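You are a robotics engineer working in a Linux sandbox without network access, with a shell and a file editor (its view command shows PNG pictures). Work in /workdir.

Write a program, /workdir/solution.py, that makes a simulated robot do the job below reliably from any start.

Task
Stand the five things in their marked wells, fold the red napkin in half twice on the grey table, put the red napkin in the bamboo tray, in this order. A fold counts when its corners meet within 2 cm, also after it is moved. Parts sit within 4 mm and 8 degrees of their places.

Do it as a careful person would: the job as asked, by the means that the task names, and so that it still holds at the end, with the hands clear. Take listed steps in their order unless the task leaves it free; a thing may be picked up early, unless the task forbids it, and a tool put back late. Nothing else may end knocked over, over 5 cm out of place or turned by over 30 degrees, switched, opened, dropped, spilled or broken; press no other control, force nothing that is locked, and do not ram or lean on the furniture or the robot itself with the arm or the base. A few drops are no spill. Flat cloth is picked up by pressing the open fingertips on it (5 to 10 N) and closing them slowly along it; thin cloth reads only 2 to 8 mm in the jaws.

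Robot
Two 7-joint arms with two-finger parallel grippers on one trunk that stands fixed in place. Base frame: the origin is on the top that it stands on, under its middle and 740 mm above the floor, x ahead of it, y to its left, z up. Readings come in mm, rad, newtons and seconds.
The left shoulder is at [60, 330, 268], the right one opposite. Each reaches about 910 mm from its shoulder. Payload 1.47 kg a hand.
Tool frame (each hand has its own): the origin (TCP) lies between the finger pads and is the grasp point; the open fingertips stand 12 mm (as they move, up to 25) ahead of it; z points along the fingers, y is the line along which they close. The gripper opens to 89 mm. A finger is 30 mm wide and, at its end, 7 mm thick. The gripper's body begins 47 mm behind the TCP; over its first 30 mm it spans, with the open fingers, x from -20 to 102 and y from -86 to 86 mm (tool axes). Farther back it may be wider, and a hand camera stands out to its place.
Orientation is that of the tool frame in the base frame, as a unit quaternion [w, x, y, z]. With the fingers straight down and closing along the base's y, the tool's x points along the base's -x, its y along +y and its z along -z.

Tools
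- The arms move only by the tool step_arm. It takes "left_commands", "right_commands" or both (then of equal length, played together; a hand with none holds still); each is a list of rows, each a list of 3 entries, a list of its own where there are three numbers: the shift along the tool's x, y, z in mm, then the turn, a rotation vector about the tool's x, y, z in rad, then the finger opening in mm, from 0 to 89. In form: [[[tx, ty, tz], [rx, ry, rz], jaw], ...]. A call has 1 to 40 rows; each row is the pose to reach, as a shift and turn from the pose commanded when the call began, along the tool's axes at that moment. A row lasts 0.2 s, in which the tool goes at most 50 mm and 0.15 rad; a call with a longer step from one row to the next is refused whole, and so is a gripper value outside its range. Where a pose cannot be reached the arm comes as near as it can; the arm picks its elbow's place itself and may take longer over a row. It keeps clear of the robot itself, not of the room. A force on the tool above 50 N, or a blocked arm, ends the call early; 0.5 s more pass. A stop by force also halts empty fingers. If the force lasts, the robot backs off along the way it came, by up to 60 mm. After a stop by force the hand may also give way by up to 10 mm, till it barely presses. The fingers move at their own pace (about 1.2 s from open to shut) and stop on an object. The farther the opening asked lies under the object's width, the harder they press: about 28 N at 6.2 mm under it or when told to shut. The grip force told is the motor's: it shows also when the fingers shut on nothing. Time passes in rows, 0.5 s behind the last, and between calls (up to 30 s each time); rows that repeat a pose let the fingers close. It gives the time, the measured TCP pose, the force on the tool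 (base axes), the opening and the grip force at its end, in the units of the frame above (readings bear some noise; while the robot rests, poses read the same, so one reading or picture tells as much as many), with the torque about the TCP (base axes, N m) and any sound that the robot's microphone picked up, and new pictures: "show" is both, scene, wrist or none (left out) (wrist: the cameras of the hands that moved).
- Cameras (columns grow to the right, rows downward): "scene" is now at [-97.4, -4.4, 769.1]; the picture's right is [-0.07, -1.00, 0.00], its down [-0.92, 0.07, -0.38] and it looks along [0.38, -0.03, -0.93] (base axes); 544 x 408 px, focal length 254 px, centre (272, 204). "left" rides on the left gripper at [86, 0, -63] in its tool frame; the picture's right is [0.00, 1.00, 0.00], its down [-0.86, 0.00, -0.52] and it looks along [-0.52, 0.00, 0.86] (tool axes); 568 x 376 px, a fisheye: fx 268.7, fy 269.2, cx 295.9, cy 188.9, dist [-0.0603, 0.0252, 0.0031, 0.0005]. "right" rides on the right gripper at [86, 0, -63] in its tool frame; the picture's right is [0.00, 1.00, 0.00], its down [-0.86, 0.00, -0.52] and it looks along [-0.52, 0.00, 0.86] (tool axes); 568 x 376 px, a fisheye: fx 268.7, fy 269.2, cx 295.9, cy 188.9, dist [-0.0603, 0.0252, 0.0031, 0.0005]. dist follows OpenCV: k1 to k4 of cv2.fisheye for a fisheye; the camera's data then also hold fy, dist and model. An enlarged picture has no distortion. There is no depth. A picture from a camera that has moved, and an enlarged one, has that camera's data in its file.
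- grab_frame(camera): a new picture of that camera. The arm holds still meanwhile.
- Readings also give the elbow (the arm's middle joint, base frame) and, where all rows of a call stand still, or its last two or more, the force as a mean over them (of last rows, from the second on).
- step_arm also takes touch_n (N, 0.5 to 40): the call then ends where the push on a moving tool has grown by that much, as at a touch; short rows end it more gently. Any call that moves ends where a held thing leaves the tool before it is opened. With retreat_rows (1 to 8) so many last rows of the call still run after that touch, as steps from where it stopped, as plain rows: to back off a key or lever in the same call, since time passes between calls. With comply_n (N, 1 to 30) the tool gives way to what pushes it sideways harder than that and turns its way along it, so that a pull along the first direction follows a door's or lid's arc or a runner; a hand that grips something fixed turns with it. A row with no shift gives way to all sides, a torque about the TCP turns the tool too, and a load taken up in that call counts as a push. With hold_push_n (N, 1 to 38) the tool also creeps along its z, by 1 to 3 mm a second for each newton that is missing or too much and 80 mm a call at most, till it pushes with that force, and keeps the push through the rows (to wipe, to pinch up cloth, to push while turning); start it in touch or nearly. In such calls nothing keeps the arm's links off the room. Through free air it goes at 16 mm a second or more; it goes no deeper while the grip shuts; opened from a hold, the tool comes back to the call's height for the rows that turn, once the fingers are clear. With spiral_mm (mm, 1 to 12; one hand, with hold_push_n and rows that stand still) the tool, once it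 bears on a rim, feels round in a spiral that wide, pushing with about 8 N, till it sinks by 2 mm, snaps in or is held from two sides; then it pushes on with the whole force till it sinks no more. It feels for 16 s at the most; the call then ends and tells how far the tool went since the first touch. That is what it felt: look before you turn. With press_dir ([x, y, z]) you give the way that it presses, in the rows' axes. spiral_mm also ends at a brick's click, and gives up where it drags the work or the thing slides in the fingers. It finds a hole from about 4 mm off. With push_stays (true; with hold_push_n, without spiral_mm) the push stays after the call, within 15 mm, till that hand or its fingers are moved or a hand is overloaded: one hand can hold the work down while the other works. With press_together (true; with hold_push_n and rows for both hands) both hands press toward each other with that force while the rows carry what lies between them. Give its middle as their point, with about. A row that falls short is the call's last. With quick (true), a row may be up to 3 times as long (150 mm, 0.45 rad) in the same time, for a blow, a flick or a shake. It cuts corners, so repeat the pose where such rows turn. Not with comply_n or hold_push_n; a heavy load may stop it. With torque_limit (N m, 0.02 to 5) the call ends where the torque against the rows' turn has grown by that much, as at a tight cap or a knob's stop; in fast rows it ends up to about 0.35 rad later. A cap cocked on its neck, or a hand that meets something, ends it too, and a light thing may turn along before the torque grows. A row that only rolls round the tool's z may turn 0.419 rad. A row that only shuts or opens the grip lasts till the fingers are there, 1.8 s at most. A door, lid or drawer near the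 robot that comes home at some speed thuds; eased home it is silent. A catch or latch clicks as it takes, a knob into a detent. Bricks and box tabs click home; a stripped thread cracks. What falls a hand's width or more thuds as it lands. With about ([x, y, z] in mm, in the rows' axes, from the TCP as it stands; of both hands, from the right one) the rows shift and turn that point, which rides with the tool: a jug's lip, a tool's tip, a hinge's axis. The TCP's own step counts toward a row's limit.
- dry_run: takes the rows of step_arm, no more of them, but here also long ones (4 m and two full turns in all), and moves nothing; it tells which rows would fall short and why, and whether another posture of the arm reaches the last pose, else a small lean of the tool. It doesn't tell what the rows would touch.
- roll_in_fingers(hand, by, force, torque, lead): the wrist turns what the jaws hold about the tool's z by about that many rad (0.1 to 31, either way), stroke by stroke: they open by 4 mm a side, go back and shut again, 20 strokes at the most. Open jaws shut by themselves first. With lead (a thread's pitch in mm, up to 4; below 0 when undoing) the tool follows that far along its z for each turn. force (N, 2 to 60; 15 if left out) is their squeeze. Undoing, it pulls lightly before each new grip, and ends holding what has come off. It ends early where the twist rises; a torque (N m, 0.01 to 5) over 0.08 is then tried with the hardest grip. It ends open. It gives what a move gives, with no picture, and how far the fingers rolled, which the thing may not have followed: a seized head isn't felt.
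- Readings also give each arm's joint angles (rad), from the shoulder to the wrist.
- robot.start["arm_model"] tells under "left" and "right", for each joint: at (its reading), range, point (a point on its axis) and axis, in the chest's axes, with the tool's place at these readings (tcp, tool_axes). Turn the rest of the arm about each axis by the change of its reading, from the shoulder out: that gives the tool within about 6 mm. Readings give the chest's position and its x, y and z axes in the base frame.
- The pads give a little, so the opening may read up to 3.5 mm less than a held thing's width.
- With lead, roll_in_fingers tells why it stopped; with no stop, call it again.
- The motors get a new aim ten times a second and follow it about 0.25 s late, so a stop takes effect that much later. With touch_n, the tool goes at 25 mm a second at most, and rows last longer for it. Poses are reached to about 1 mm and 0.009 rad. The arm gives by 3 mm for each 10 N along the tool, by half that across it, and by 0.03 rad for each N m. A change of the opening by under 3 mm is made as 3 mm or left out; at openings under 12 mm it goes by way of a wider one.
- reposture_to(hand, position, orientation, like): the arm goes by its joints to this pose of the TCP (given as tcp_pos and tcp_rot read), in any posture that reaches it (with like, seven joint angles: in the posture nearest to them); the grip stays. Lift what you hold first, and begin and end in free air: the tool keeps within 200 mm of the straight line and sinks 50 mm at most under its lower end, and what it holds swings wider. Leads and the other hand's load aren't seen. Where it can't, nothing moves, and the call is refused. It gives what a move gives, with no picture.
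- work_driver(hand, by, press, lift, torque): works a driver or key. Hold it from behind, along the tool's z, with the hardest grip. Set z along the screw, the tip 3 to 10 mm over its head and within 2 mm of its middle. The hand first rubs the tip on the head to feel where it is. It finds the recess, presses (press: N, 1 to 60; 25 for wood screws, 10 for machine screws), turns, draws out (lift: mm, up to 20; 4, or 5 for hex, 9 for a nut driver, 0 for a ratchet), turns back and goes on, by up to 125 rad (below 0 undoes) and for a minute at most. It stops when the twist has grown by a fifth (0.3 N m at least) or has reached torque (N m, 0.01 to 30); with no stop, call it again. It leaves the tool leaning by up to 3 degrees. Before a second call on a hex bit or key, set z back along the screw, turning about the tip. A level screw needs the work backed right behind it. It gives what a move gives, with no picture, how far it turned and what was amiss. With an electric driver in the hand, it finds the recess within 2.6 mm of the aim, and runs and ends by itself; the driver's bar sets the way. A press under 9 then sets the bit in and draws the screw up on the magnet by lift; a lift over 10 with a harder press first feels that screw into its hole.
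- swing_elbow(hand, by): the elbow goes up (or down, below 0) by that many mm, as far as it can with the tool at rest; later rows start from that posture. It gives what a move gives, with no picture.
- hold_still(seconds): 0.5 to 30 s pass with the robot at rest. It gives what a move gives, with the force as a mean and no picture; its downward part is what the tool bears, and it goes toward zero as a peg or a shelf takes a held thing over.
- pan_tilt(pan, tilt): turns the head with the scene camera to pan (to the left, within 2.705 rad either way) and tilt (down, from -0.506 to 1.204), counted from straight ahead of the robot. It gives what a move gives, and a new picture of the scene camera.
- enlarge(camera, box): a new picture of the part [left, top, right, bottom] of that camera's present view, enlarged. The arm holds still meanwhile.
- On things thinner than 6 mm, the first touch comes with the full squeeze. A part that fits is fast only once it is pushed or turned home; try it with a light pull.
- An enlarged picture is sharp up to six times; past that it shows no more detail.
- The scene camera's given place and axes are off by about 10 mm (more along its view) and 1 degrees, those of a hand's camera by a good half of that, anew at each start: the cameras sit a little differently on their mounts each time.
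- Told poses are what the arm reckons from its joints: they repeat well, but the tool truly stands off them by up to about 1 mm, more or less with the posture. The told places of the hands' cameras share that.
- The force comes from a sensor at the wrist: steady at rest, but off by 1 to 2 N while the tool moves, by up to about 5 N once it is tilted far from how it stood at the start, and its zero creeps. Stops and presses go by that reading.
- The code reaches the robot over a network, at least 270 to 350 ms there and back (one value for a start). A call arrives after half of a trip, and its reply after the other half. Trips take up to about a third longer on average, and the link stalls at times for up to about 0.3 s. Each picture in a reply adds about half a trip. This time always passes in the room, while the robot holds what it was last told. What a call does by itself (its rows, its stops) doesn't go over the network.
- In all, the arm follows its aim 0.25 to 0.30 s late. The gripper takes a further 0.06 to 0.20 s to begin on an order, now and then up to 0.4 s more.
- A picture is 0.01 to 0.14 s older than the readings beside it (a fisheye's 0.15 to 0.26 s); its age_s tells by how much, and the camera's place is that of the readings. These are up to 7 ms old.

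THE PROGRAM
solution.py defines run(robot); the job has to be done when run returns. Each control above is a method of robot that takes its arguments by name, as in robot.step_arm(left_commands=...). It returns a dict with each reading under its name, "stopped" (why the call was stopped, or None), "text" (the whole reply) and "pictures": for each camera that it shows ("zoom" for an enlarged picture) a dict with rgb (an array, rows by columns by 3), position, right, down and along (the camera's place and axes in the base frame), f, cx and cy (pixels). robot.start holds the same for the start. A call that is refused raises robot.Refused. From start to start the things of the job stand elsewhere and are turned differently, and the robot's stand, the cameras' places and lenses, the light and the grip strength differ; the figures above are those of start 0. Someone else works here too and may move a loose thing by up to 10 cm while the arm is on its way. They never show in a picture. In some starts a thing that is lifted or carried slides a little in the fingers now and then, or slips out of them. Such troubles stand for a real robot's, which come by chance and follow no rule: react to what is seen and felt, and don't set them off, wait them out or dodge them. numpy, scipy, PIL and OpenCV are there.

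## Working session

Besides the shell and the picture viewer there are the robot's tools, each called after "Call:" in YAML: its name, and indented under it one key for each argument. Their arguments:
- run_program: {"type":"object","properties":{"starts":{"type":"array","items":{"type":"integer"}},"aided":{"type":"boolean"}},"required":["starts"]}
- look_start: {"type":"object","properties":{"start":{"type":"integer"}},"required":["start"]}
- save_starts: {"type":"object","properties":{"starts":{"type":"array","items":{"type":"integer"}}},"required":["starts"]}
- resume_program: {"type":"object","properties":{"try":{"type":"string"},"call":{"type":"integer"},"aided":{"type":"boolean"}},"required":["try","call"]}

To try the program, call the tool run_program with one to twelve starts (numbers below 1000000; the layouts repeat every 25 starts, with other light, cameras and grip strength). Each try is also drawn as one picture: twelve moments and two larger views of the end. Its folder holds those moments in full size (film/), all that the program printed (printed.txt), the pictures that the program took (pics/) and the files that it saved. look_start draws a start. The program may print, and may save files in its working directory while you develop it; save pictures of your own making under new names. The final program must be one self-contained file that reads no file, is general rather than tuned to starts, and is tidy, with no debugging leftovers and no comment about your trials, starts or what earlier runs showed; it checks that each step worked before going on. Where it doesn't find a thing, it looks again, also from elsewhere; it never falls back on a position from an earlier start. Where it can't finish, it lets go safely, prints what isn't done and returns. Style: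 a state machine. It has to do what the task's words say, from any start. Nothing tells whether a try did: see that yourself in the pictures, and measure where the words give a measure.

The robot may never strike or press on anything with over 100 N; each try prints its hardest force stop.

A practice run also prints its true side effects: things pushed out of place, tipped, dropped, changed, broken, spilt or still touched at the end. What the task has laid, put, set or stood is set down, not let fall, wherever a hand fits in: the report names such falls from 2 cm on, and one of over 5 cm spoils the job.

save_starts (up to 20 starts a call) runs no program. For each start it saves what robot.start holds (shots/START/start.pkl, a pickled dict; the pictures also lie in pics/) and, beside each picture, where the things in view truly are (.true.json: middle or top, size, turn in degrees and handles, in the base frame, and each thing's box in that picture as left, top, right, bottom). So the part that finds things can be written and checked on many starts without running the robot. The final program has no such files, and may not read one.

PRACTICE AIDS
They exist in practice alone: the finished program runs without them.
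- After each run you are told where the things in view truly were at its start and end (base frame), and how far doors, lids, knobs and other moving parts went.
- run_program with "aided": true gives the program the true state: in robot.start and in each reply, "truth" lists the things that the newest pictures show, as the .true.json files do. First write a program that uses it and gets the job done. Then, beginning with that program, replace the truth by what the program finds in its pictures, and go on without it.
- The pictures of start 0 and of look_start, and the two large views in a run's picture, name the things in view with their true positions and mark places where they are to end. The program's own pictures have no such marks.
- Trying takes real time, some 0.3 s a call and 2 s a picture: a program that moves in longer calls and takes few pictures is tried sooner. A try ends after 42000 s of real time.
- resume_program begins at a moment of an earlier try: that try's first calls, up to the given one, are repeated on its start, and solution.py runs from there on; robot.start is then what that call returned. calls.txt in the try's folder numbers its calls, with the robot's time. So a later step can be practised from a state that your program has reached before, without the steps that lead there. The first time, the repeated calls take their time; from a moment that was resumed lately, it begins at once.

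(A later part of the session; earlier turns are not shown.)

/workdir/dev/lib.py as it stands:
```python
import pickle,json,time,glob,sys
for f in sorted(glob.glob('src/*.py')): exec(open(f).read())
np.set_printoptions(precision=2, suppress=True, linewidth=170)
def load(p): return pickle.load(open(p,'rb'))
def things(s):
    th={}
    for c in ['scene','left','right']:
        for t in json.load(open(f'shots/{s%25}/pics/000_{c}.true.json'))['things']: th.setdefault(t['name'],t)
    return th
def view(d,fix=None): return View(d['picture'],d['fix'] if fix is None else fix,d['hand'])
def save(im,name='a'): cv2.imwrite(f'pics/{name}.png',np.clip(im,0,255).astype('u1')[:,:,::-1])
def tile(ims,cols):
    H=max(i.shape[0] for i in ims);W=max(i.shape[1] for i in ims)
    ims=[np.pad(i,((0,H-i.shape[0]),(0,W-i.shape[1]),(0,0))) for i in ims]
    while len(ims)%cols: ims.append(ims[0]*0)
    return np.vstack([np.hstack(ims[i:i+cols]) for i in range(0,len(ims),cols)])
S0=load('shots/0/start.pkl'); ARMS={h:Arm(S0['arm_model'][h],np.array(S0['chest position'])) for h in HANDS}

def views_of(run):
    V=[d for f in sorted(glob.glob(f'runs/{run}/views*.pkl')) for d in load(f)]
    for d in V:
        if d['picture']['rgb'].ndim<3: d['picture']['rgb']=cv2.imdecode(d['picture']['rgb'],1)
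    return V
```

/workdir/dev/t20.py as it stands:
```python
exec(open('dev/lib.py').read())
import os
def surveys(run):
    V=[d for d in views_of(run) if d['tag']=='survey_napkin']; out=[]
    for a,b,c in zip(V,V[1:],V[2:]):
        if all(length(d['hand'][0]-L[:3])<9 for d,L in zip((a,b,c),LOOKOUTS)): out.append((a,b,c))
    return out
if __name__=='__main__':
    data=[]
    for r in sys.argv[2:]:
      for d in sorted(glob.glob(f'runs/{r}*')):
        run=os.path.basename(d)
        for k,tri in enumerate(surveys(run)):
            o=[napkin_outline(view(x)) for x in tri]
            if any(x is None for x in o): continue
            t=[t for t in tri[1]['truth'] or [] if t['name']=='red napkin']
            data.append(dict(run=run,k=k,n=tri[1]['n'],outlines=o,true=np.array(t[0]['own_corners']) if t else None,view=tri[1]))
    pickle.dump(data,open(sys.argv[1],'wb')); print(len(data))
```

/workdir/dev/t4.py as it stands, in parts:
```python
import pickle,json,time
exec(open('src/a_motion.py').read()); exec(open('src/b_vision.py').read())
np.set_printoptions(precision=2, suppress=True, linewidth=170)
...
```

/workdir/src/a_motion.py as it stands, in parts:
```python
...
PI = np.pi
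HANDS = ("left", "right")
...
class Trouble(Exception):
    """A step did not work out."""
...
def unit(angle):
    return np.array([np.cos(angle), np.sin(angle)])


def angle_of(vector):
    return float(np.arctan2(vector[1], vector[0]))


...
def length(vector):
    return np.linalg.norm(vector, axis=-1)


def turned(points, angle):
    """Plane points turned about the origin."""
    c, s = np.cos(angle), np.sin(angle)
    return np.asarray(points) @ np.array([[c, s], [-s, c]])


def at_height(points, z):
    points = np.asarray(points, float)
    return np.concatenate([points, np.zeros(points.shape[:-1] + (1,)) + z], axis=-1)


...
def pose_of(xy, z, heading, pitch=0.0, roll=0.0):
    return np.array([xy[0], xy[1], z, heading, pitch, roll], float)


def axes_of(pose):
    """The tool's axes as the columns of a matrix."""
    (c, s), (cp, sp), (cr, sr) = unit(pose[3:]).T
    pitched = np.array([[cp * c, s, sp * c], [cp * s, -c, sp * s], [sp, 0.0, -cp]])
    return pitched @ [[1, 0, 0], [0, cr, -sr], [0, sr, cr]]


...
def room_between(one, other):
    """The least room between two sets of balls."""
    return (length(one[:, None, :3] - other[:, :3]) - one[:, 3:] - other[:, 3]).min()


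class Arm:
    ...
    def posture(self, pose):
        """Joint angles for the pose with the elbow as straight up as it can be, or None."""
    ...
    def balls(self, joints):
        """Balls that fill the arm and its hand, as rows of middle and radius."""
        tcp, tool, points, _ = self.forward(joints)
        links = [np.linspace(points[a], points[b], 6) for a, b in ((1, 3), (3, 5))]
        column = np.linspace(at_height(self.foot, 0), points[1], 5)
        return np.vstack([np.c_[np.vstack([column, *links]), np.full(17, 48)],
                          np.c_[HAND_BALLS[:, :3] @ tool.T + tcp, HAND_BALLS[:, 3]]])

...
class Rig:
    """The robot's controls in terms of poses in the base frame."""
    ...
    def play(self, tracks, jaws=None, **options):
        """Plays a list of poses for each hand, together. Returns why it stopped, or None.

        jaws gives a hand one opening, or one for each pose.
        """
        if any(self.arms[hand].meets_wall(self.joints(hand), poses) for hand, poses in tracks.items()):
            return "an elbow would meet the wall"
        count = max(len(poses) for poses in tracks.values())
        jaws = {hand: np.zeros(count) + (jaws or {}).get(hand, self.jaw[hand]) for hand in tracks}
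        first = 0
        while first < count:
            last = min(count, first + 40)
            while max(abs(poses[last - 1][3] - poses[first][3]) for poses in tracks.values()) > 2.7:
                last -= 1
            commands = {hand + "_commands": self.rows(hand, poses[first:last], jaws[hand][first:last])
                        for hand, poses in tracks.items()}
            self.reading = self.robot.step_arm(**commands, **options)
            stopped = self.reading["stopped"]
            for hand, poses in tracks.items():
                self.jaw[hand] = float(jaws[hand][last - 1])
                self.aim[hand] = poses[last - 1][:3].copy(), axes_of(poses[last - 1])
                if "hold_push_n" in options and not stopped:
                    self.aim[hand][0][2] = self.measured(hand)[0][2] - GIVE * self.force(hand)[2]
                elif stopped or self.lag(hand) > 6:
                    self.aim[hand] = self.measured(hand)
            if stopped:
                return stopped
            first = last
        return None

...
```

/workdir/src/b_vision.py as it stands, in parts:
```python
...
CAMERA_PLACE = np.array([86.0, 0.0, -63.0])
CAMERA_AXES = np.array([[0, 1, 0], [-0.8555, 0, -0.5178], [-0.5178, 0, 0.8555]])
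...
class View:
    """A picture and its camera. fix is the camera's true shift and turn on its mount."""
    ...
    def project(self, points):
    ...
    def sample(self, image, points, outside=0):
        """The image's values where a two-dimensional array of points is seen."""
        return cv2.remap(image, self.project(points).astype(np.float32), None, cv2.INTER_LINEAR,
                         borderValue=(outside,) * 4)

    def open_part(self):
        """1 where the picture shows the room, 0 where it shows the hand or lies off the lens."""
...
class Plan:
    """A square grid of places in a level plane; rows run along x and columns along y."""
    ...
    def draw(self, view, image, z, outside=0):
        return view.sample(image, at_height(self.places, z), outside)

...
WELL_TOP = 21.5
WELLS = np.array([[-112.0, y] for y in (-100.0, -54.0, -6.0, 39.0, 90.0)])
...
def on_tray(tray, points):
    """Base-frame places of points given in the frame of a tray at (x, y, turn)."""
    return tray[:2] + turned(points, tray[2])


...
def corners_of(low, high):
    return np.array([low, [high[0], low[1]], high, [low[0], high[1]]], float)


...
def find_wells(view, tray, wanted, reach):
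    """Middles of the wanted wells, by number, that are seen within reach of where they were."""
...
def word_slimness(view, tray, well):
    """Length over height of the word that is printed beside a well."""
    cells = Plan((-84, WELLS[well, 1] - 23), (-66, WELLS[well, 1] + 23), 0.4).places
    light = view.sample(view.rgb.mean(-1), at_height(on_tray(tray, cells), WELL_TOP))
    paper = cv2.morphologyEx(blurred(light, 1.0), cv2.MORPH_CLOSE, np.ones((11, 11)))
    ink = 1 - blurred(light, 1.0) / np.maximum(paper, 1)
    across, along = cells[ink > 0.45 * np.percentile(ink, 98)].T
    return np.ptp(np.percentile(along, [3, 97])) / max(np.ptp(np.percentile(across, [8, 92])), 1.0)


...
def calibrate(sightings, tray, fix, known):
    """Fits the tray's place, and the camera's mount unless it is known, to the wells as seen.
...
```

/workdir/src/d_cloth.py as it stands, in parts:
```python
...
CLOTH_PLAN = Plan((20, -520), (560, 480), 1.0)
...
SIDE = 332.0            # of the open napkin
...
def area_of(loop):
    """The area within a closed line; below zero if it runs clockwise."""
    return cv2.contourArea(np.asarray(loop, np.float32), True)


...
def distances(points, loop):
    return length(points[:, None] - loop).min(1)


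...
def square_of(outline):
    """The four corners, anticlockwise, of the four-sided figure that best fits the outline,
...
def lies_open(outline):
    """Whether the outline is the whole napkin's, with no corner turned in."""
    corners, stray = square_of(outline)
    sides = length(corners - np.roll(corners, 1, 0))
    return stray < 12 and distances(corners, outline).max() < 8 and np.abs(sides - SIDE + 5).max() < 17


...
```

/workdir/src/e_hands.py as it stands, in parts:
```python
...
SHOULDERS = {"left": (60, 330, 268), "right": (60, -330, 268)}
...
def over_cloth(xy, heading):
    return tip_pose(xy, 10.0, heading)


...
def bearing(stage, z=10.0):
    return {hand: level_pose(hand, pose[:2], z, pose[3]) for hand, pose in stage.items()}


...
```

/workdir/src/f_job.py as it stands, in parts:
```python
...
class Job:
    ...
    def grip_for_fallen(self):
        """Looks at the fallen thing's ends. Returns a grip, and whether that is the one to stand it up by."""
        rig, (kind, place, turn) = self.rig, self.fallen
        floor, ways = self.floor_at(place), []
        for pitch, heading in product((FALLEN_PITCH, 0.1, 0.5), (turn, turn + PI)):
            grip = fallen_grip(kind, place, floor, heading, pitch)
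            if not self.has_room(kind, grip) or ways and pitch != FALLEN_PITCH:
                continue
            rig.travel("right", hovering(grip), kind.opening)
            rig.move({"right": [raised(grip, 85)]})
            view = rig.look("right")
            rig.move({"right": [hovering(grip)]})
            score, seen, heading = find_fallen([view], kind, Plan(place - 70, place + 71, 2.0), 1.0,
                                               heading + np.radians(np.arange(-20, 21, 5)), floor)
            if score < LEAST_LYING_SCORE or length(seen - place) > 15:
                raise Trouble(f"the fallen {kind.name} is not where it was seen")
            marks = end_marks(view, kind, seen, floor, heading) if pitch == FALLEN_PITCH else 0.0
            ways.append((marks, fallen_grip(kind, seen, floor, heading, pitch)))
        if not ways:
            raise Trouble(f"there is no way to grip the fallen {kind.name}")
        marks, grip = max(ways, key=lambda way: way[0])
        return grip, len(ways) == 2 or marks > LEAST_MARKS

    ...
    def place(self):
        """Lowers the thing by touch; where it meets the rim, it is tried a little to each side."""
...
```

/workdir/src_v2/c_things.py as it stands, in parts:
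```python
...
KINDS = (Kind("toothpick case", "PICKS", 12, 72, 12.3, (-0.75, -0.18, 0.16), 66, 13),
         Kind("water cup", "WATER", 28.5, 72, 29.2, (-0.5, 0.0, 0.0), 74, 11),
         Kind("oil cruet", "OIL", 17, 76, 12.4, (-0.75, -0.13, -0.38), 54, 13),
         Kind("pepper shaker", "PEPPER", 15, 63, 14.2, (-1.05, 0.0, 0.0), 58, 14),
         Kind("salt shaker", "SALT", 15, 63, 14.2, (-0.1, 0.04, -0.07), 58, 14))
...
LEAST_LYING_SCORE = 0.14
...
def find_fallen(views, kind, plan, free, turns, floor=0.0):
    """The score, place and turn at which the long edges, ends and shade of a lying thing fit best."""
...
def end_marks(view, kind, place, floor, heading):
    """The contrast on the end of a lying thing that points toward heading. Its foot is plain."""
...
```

View /workdir/pics/a.png

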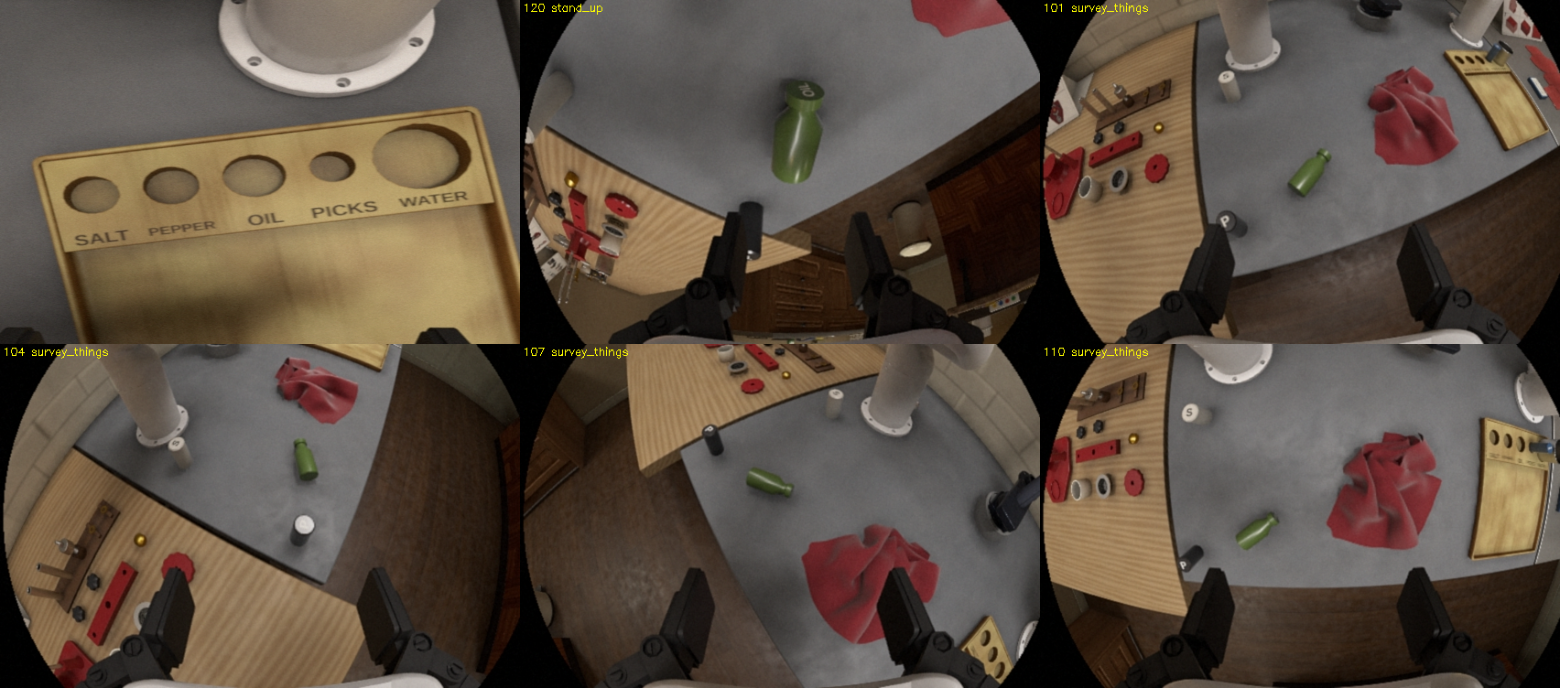

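```bash
cd /workdir; cat > dev/t30.py <<'E'
exec(open('dev/lib.py').read())
import os
L=[]
for d in sorted(glob.glob('runs/0[3-9]*')):
    run=os.path.basename(d)
    try: V=[x for x in views_of(run) if x['tag']=='measure_wells'][:3]
    except Exception: continue
    if len(V)<3: continue
    s=int(run.split('start')[1]); tray=np.array([300.5,things(s)['bamboo tray']['centre'][1] if 'bamboo tray' in things(s) else 270,0.])
    S=[]; fix=np.zeros(6); vs=[]
    try:
        for x in V:
            v=view(x,fix); f=find_wells(v,tray,range(5),14 if S else 35); vs.append(v)
            if len(f)>=3:
                S.append((v,list(f),v.project(at_height(list(f.values()),WELL_TOP)))); tray,fix,miss=calibrate(S,tray,np.zeros(6),False)
    except Exception as e: print(run,e); continue
    L.append((run,V,tray,fix)); print(run,[[round(word_slimness(v,tray,w),1) for w in (0,1)] for v in vs][-1],end=' | ')
pickle.dump(L,open('pics/labels.pkl','wb'))
E
python3 dev/t30.py | sed 's/np.float64//g; s/_start/s/g; s/[()]//g'
python3 - <<'E'
exec(open('dev/lib.py').read())
V=views_of('058_start12'); kind=KINDS[2]
plan=Plan((40,-560),(540,395),2.0)
vs=[view(x) for x in V if x['tag']=='survey_things' and 98<x['n']<118]
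r=find_fallen(vs,kind,plan,1.0,np.radians(np.arange(0,180,12))); print(r)
v=view([x for x in V if x['tag']=='stand_up'][0]); place=r[1]
print(find_fallen([v],kind,Plan(place-70,place+71,2.0),1.0,r[2]+np.radians(np.arange(-20,21,5))))
E
```

```text
041s0 [3.6, 6.5] | 041s11 [3.6, 6.9] | 041s13 [3.6, 6.4] | 041s14 [3.3, 3.1] | 041s17 [3.6, 6.4] | 041s19 [3.6, 6.5] | 041s20 [3.7, 3.2] | 041s3 [3.6, 6.4] | 041s4 [3.6, 6.5] | 041s9 [3.6, 6.4] | 056s25 [3.6, 6.4] | 056s26 [3.6, 6.5] | 056s27 [3.8, 6.4] | 056s28 [3.6, 6.4] | 056s29 [3.6, 6.4] | 056s30 [3.6, 6.4] | 056s31 [3.7, 6.4] | 056s32 [3.7, 6.4] | 056s33 [3.6, 6.5] | 056s34 [3.6, 6.4] | 057s1 [3.6, 6.4] | 057s11 [3.8, 6.4] | 057s13 [3.6, 6.4] | 057s2 [3.6, 6.5] | 057s3 [3.6, 6.4] | 057s4 [3.6, 6.5] | 057s5 [3.6, 6.1] | 057s6 [3.8, 6.4] | 057s7 [3.6, 6.4] | 057s8 [3.8, 6.4] | 058s0 [3.6, 6.9] | 058s10 [3.5, 3.2] | 058s12 [3.6, 6.4] | 058s13 [3.6, 6.4] | 058s14 [3.3, 3.1] | 058s15 [3.6, 6.4] | 058s16 [3.6, 6.4] | 058s17 [3.6, 6.4] | 058s19 [3.6, 6.4] | 058s20 [3.7, 3.2] | 058s23 [3.6, 6.5] | 058s9 [3.6, 6.4] | (np.float64(0.181401948691011), array([ 378., -292.]), np.float64(2.303834612632515))
(np.float64(0.0928676727367286), array([ 386., -298.]), np.float64(2.2165681500327987))
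```

```bash
cd /workdir; python3 - <<'E'
exec(open('dev/lib.py').read())
L=load('pics/labels.pkl'); ims=[]
for run,V,tray,fix in L:
    if run[:3] not in('058','056'): continue
    v=view(V[2],fix); cells=Plan((-92,-126),(-58,-26),0.4).places
    im=v.sample(v.rgb,at_height(on_tray(tray,cells),WELL_TOP)); im=np.ascontiguousarray(im*200/np.percentile(im,95))
    for x in (-84,-66): cv2.line(im,(0,int((x+92)/0.4)),(8,int((x+92)/0.4)),(255,0,0),1)
    cv2.putText(im,run[-4:],(10,10),0,0.35,(255,0,0),1); ims.append(im)
save(tile(ims,6))
E
```

```text
(no output)
```

View /workdir/pics/a.png

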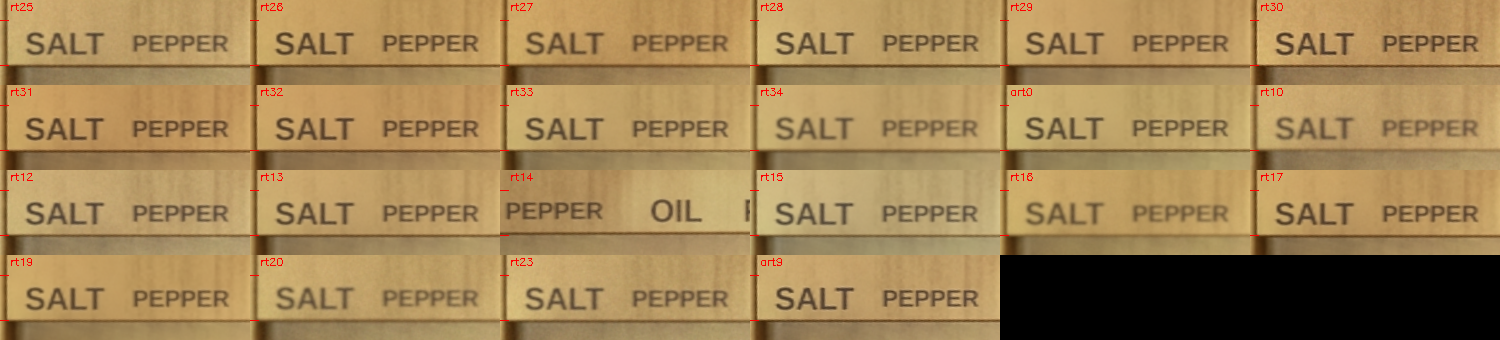

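```bash
cd /workdir; python3 - <<'E'
import re
p='src/b_vision.py'; s=open(p).read()
s=s.replace("cells = Plan((-84, WELLS[well, 1] - 23), (-66, WELLS[well, 1] + 23), 0.4).places","cells = Plan((-83, WELLS[well, 1] - 21), (-69, WELLS[well, 1] + 21), 0.4).places")
open(p,'w').write(s)
p='src/f_job.py'; s=open(p).read()
s=s.replace("""            if score < LEAST_LYING_SCORE or length(seen - place) > 15:
                raise Trouble(f"the fallen {kind.name} is not where it was seen")
""","""            along, across = turned(seen - place, -heading)
            if score < LEAST_LYING_SCORE / 2 or abs(along) > 22 or abs(across) > 15:
                raise Trouble(f"the fallen {kind.name} is not where it was seen")
            seen = seen - 0.7 * along * unit(heading)
""")
open(p,'w').write(s)
E
python3 - <<'E'
exec(open('dev/lib.py').read())
print([tuple(float(round(word_slimness(view(V[2],fix),tray,w),1)) for w in (0,1)) for run,V,tray,fix in load('pics/labels.pkl') if 't14' not in run])
V=views_of('058_start12'); kind=KINDS[2]
for x in [x for x in V if x['tag']=='stand_up']:
    v=view(x); place=np.array([378,-292.]); s,seen,h=find_fallen([v],kind,Plan(place-70,place+71,2.0),1.0,2.30+np.radians(np.arange(-20,21,5)))
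    al,ac=turned(seen-place,-h); seen=seen-0.7*al*unit(h); print(s,seen,h,al,ac,end_marks(v,kind,seen,0,h))
print(np.array(S0['arm_model']['left']['range']).T)
E
grep -l "stand_up" runs/*/log.txt
```

```text
[(3.6, 6.5), (3.6, 6.4), (3.6, 6.9), (3.6, 6.4), (3.6, 7.0), (3.6, 6.4), (3.6, 6.9), (3.6, 6.9), (3.6, 6.4), (3.6, 6.9), (3.6, 6.4), (3.6, 6.5), (3.6, 6.4), (3.6, 6.4), (3.7, 6.9), (3.6, 6.4), (3.8, 6.4), (3.6, 6.4), (3.6, 6.9), (3.6, 6.4), (3.6, 6.4), (3.6, 6.4), (3.6, 6.5), (3.6, 6.9), (3.6, 6.9), (3.6, 6.5), (3.6, 6.5), (3.6, 7.0), (3.6, 6.4), (3.6, 6.5), (3.6, 6.4), (3.6, 6.4), (3.6, 6.4), (3.6, 6.4), (3.6, 6.9), (3.8, 6.4), (3.6, 6.9), (3.6, 6.6), (3.6, 6.8), (3.7, 6.4)]
0.09282820573388989 [ 381.98 -292.62] 2.2127335374002834 -9.595609347129052 -2.8150099923960408 0.26040563
0.0922682899007162 [ 381.98 -292.62] 2.2127335374002834 -9.595609347129052 -2.8150099923960408 0.26030338
0.09240937250346651 [ 381.98 -292.62] 2.2127335374002834 -9.595609347129052 -2.8150099923960408 0.26137215
[[-3.05 -2.02 -3.05 -0.05 -3.05 -1.66 -3.05]
 [ 3.05  2.06  3.05  3.16  3.05  3.11  3.05]]
runs/056_start25/log.txt
runs/056_start26/log.txt
runs/056_start27/log.txt
runs/056_start28/log.txt
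runs/056_start30/log.txt
runs/056_start32/log.txt
runs/056_start33/log.txt
runs/056_start34/log.txt
runs/058_start12/log.txt
```

```bash
cd /workdir; python3 dev/t20.py pics/surv058.pkl 058; cat > dev/t31.py <<'E'
# model room at the pinch, for executed two-hand plans
exec(open('dev/lib.py').read())
import re,os
for d in sorted(glob.glob('runs/05[78]_*')):
    out=[]
    for l in open(d+'/log.txt'):
        if l.startswith('   pinch '):
            p=eval(l[l.index('{'):])
            if len(p)<2: continue
            st=bearing({h:over_cloth(v[0],v[1]) for h,v in p.items()})
            J={h:ARMS[h].posture(st[h]) for h in st}
            if any(j is None for j in J.values()): out.append('N'); continue
            r=room_between(*[ARMS[h].balls(J[h]) for h in st]); out.append(str(round(r))+(str([p[h][:2] for h in HANDS]) if r<25 else ''))
    print(d[5:],*out, 'LEAN' if 'leant' in open(d+'/calls.log').read() else '')
E
python3 dev/t31.py; grep -h -B1 "leant" runs/057*/calls.log | sed 's/ real [0-9]*//; s/_commands//g; s/[0-9]\{8,\}//g' | cut -c1-220 | head
```

```text
68
057_start1 71 51 69 66 LEAN
057_start11 74 71 37 43 
057_start13 76 43 58 82 150 
057_start2 31 54 47 
057_start3 16[([258.0, 33.0], 2.0), ([403.0, 24.0], 3.7)] 69 54 50 
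057_start4 25 
057_start5 43 45 29 
057_start6 63 55 51 77 
057_start7 74 83 74 105 
057_start8 59 101 67 50 
058_start0 87 97 150 
058_start10 74 
058_start12 
058_start13 79 144 72 144 152 
058_start14 85 73 99 
058_start15 68 18[([247.0, -272.0], 0.8), ([409.0, -300.0], -1.6)] 14[([356.0, 19.0], 0.3), ([320.0, -122.0], 6.8)] LEAN
058_start16 95 103 88 144 151 
058_start17 143 139 67 110 
058_start19 37 92 144 117 54 153 
058_start20 80 
058_start23 80 143 58 49 73 
058_start9 78 91 145 120 152 
215 step_arm {'left': 24, 'right': 24, 'hold_push_n': 4} t=480.2 |l [140.0, -245.0, 23.2] F[0.2, 0.1, 3.2] gap 56.2 gf 1.2 |r [417.9, -245.4, 23.3] F[-1.8, -0.3, 4.2] gap 56.2 gf 1.2 None
      > the right upper arm leant on something, up to 5 N
--
      > left hand out of reach, approached as far as the arm can: row 3 (row 3: the arm would meet the other arm; short by 16.0 mm and 0.0 rad)
      > the right upper arm leant on something, up to 6 N
```

```bash
cd /workdir; cat > dev/t32.py <<'E'
exec(open('dev/lib.py').read())
for d in load('pics/surv057.pkl')+load('pics/surv058.pkl'):
    a,o,b=d['outlines']
    if area_of(o)<0.93*SIDE**2: continue
    c,stray=square_of(o); t=d['true']
    # rigid square fitted to outline
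    def res(v):
        q=turned(o-v[:2],-v[2]); return np.abs(q).max(1)-v[3]
    v=least_squares(res,np.r_[c.mean(0),angle_of(c[1]-c[0]),166],loss='soft_l1').x
    ideal=v[:2]+turned(corners_of((-1,-1),(1,1))*v[3],v[2])
    order=[length(t[:,:2]-p).argmin() for p in ideal]
    print(d['run'][1:3],d['run'][9:],d['n'],lies_open(o),'stray',round(stray,1),'blunt',distances(c,o).round(),'| half',v[3].round(),'blunt',distances(ideal,o).round(),'all',np.min([distances(ideal,x) for x in (a,o,b)],0).round(),'true',length(t[order]-at_height(ideal,0)).round(),'z',t[order,2])
E
python3 dev/t32.py
```

```text
57 13 313 False stray 36.2 blunt [ 7. 36.  7.  1.] | half 167.0 blunt [ 5. 51.  1.  1.] all [ 3. 44.  1.  1.] true [10. 97.  6.  5.] z [1. 1. 1. 3.]
58 0 310 True stray 4.2 blunt [2. 5. 2. 1.] | half 167.0 blunt [1. 6. 1. 1.] all [1. 4. 1. 1.] true [ 7. 13.  2.  6.] z [1. 7. 1. 1.]
58 13 301 False stray 10.1 blunt [ 2.  4.  6. 10.] | half 167.0 blunt [ 2.  2.  6. 11.] all [2. 1. 1. 4.] true [5. 7. 8. 6.] z [1. 1. 3. 4.]
58 13 328 True stray 6.4 blunt [1. 5. 6. 7.] | half 167.0 blunt [1. 3. 5. 8.] all [1. 1. 2. 5.] true [3. 9. 7. 6.] z [2. 1. 3. 4.]
58 16 299 True stray 6.5 blunt [2. 5. 7. 2.] | half 167.0 blunt [4. 8. 4. 0.] all [4. 1. 2. 0.] true [ 9.  9. 14.  6.] z [ 1.  1. 12.  1.]
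58 17 255 False stray 11.8 blunt [10.  8.  2. 12.] | half 164.0 blunt [11. 14.  1.  7.] all [10.  2.  1.  7.] true [23. 25.  4. 13.] z [12.  1.  1.  1.]
58 17 283 False stray 9.3 blunt [9. 4. 5. 2.] | half 166.0 blunt [11.  4.  5.  0.] all [11.  1.  5.  0.] true [30.  2.  3. 11.] z [1. 1. 1. 9.]
58 17 311 False stray 10.8 blunt [ 7. 11.  9.  2.] | half 166.0 blunt [ 7.  9. 11.  3.] all [3. 4. 7. 1.] true [16.  9.  8.  4.] z [9. 1. 1. 1.]
58 19 244 False stray 20.8 blunt [16.  8.  1.  4.] | half 165.0 blunt [14. 28.  1.  2.] all [10. 15.  1.  2.] true [30. 57.  9.  1.] z [1. 1. 3. 1.]
58 19 272 False stray 8.7 blunt [1. 5. 7. 1.] | half 164.0 blunt [ 1.  4.  7. 33.] all [ 1.  1.  1. 33.] true [11.  8.  9. 65.] z [4. 1. 1. 3.]
58 19 300 True stray 6.6 blunt [5. 7. 7. 0.] | half 168.0 blunt [4. 6. 8. 2.] all [1. 1. 0. 2.] true [9. 3. 7. 7.] z [1. 1. 5. 1.]
58 23 225 False stray 19.6 blunt [3. 6. 9. 2.] | half 161.0 blunt [ 3.  1. 16.  2.] all [ 3.  1. 14.  2.] true [ 8.  8. 36. 18.] z [ 1.  7. 24.  1.]
58 23 253 False stray 14.3 blunt [ 3. 10. 14.  1.] | half 167.0 blunt [ 1. 12. 16.  2.] all [1. 7. 0. 1.] true [11. 31.  5.  8.] z [ 2. 22.  4.  1.]
58 23 285 False stray 12.0 blunt [ 4.  6. 12.  0.] | half 166.0 blunt [ 5.  2. 11.  1.] all [3. 2. 2. 1.] true [27.  4.  5.  7.] z [16.  1.  1.  5.]
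58 23 313 False stray 19.7 blunt [20.  3.  3.  3.] | half 167.0 blunt [31.  2.  1.  2.] all [31.  1.  1.  0.] true [40. 11.  3.  6.] z [5. 1. 1. 5.]
58 9 281 False stray 27.5 blunt [ 3.  3. 10.  1.] | half 165.0 blunt [ 1.  7. 15.  1.] all [1. 7. 9. 1.] true [ 4. 21. 24.  9.] z [ 1. 12.  1.  1.]
58 9 309 True stray 6.3 blunt [1. 5. 5. 6.] | half 167.0 blunt [0. 3. 5. 7.] all [0. 1. 5. 2.] true [ 7. 10. 15.  2.] z [ 1.  1. 11.  1.]
```

```bash
cd /workdir; python3 - <<'E'
exec(open('dev/lib.py').read())
class Fake:
    start=S0; Refused=RuntimeError
rig=Rig(Fake())
for x,z,p in ((450,320,.54),(450,320,.45),(440,325,.42),(430,330,.40),(455,310,.45)):
    pose=pose_of((x,-80),z,PI,p); ax=axes_of(pose); pic=dict(S0['pictures']['right']); pic['position']=pose[:3]+ax@CAMERA_PLACE; pic['right'],pic['down'],pic['along']=CAMERA_AXES@ax.T
    v=View(pic,np.zeros(6),(pose[:3],ax,89.)); m=CLOTH_PLAN.draw(v,v.open_part(),0)[:,200:700]>0.99
    ok=np.where(m.all(1))[0]+20; w=pose[:3]-247*ax[:,2]-SHOULDERS['right']
    print(x,z,p,'cam',v.place.round(),'x seen',ok.min(),ok.max(),'wrist',length(w).round())
E
cat dev/spy.py; cat dev/sum.py
```

```text
450 320 0.54 cam [409. -80. 418.] x seen 48 485 wrist 632.0
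450 320 0.45 cam [400. -80. 414.] x seen 103 515 wrist 621.0
440 325 0.42 cam [387. -80. 418.] x seen 106 517 wrist 611.0
430 330 0.4 cam [375. -80. 422.] x seen 104 516 wrist 603.0
455 310 0.45 cam [405. -80. 404.] x seen 115 517 wrist 620.0
# dev: extra pictures around the face grip and the releases
def snap(rig, tag, hands=('left',), jaw=True):
    old = getattr(rig, 'tag', '')
    for hand in hands:
        rig.tag = tag
        if jaw:
            r = rig.robot.enlarge(camera=hand, box=[110, 90, 480, 340]); v = r['pictures']['zoom']
            VIEWS.append(dict(picture=dict(v, rgb=cv2.imencode('.png', np.asarray(v['rgb'], np.uint8))[1]), n=rig.robot.n, tag=tag))
        else: rig.look(hand)
    rig.tag = old; t = rig.robot.true('red napkin')
    if t: c = np.array(t['own_corners']); print('   SNAP', tag, c.astype(int).tolist(), 'max', length(c[:, None] - c).max().round(), [rig.gap(h) for h in HANDS])
_scoop2 = scoop_up
def scoop_up(rig, *a):
    try: return _scoop2(rig, *a)
    finally: snap(rig, 'scooped', HANDS)
_letgo = let_go
def let_go(rig, *a):
    snap(rig, 'down'); _letgo(rig, *a); snap(rig, 'laid', jaw=False)
import sys,re,glob,os
# compact trace: sum.py RUN [cloth]
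for d in sorted(glob.glob(f'runs/{sys.argv[1]}*'),key=lambda d:int(d.split('start')[1])):
    out=[]
    for l in open(d+'/log.txt'):
        l=l.rstrip()
        m=re.match(r'STATE (\w+) ([\d.]+) call (\d+)',l)
        if m:
            if m[1] in('spread','fold_once','fold_again','stow','lay_down','stand_up','slide_out'): out.append(f'{m[1].upper()}@{m[3]}')
            elif m[1]=='check_seat': out.append('+')
            last=m[3]
        elif l.startswith('Trouble'): out.append(f'[{l[9:60]}@{last}]')
        elif 'TRUE' in l: m=re.search(r'\]\] ([\d.]+) top [\d.]+ max ([\d.]+)',l); out.append(f'{m[1]}'+(f'/{m[2][:-2]}' if float(m[2])<60 else ''))
        elif l.startswith('   pinch '): out.append(l[9]+':'+''.join(f'{h[0]}{c}' if int(x)<45 else f'{h[0]}x' for h,c,x in re.findall(r"'(left|right)': .*?'corner', (\d), (\d+)",l)))
        elif l.startswith('   pinched') and re.search(r'[\[ ]0\.[04]',l): out.append('miss')
        elif l.startswith(('Not done','The job','Traceback','LOST')): out.append(l[:70])
    short=[]
    for o in out:
        key=re.sub(r'@\d+','',o)
        if short and o[0]=='[' and key==re.sub(r'@\d+|\*+','',short[-1]): short[-1]+='*'
        else: short.append(o)
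    print(os.path.basename(d)+':',' '.join(short).replace('+ +','++').replace('+ +','++'))
```

```bash
cd /workdir; for r in 058_start0 057_start3 057_start7 057_start11; do echo == $r; grep -E "^[0-9]" runs/$r/calls.log | grep -B2 -A3 "held thing left" | sed 's/ real [0-9]*//; s/_commands//g; s/[0-9]\{8,\}//g; s/; the commanded.*//; s/step_arm//' | cut -c1-230 | tail -6; done
```

```text
== 058_start0
193 grab_frame {'camera': 'right'}
194  {'right': 5} t=375.1 |r [296.8, 36.1, 33.7] F[0.3, 0.2, 0.2] gap 43.6 gf 0.1 None
195  {'right': 21, 'hold_push_n': 6.0} t=381.7 |r [297.4, 38.3, 26.6] F[0.0, -0.1, 0.7] gap 3.2 gf 0.0 stopped in row 19 (right hand): the held thing left the tool
196  {'left': 2} t=383.8 |l [362.6, 641.2, 323.1] F[0.2, -0.4, -0.7] gap 44.0 gf 0.0 None
197  {'right': 24} t=389.5 |r [308.4, 20.0, 103.4] F[-0.1, 0.1, 0.6] gap 2.0 gf 27.3 None
198  {'right': 13, 'touch_n': 5} t=392.9 |r [308.1, 20.3, 41.5] F[-0.1, 0.1, 0.2] gap 2.0 gf 27.8 None
== 057_start3
196 grab_frame {'camera': 'right'}
197  {'left': 5, 'right': 5} t=402.5 |l [333.4, 17.4, 33.4] F[0.0, -0.4, 0.1] gap 44.0 gf 0.0 |r [356.2, -168.4, 33.3] F[-0.3, 0.3, 0.2] gap 43.5 gf 0.1 None
198  {'left': 21, 'right': 21, 'hold_push_n': 6.0} t=408.0 |l [334.4, 15.9, 29.2] F[-0.3, -0.1, 2.2] gap 18.8 gf 1.2 |r [357.5, -167.5, 27.3] F[-0.7, 0.6, 1.6] gap 17.5 gf 0.3 stopped in row 15 (left hand): the held thing left the
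199  {'left': 1} t=409.5 |l [334.2, 16.1, 28.9] F[-0.1, 0.2, 0.1] gap 32.8 gf 0.0 None
200  {'right': 1} t=411.5 |r [357.5, -167.5, 27.5] F[-0.5, 0.5, 0.1] gap 31.2 gf 0.0 None
201  {'left': 6, 'right': 6} t=413.6 |l [333.5, 16.5, 169.4] F[-0.1, -0.3, 0.4] gap 32.8 gf 0.2 |r [357.0, -168.0, 169.6] F[-0.7, 0.6, -0.4] gap 31.2 gf 0.0 None
== 057_start7
283 grab_frame {'camera': 'right'}
284  {'left': 5, 'right': 5} t=616.6 |l [314.2, 65.9, 33.5] F[0.0, 0.1, 0.5] gap 44.1 gf 0.0 |r [382.1, -148.8, 33.3] F[0.0, -0.2, 0.3] gap 44.1 gf 0.1 None
285  {'left': 21, 'right': 21, 'hold_push_n': 6.0} t=625.2 |l [315.4, 64.8, 27.0] F[-0.1, -0.1, 1.1] gap 3.9 gf 0.5 |r [383.0, -147.9, 27.1] F[0.3, -0.7, 2.3] gap 4.5 gf 0.1 stopped in row 19 (right hand): the held thing left the 
286  {'left': 22, 'right': 22} t=630.6 |l [273.9, 126.0, 103.3] F[0.2, -0.2, 0.6] gap 2.1 gf 26.4 |r [341.3, -86.1, 103.1] F[0.2, 0.0, 0.4] gap 0.0 gf 22.9 None
287  {'left': 13, 'right': 13, 'touch_n': 5} t=634.1 |l [274.2, 125.8, 41.8] F[0.0, -0.1, 0.8] gap 2.1 gf 26.2 |r [341.6, -86.4, 40.6] F[-0.2, -0.2, 0.2] gap 0.0 gf 22.7 None
288  {'left': 1} t=635.8 |l [273.8, 126.2, 41.6] F[0.8, -1.6, 1.8] gap 29.7 gf 0.1 None
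== 057_start11
232 grab_frame {'camera': 'left'}
233  {'left': 5} t=474.4 |l [226.1, -190.2, 33.5] F[-0.1, -1.2, -0.3] gap 43.9 gf 0.1 None
234  {'left': 21, 'hold_push_n': 6.0} t=481.1 |l [226.0, -192.3, 26.6] F[0.1, -0.9, 0.7] gap 3.6 gf 1.7 stopped in row 19 (left hand): the held thing left the tool
235  {'right': 2} t=482.4 |r [400.5, -480.3, 360.6] F[0.4, 0.6, -0.3] gap 43.9 gf 0.0 None
236  {'right': 2} t=483.6 |r [400.9, -480.8, 300.5] F[0.8, 0.8, -0.6] gap 43.9 gf 0.1 None
237  {'left': 22} t=488.8 |l [308.5, -24.1, 102.6] F[0.0, -1.1, -0.5] gap 2.6 gf 24.1 None
```

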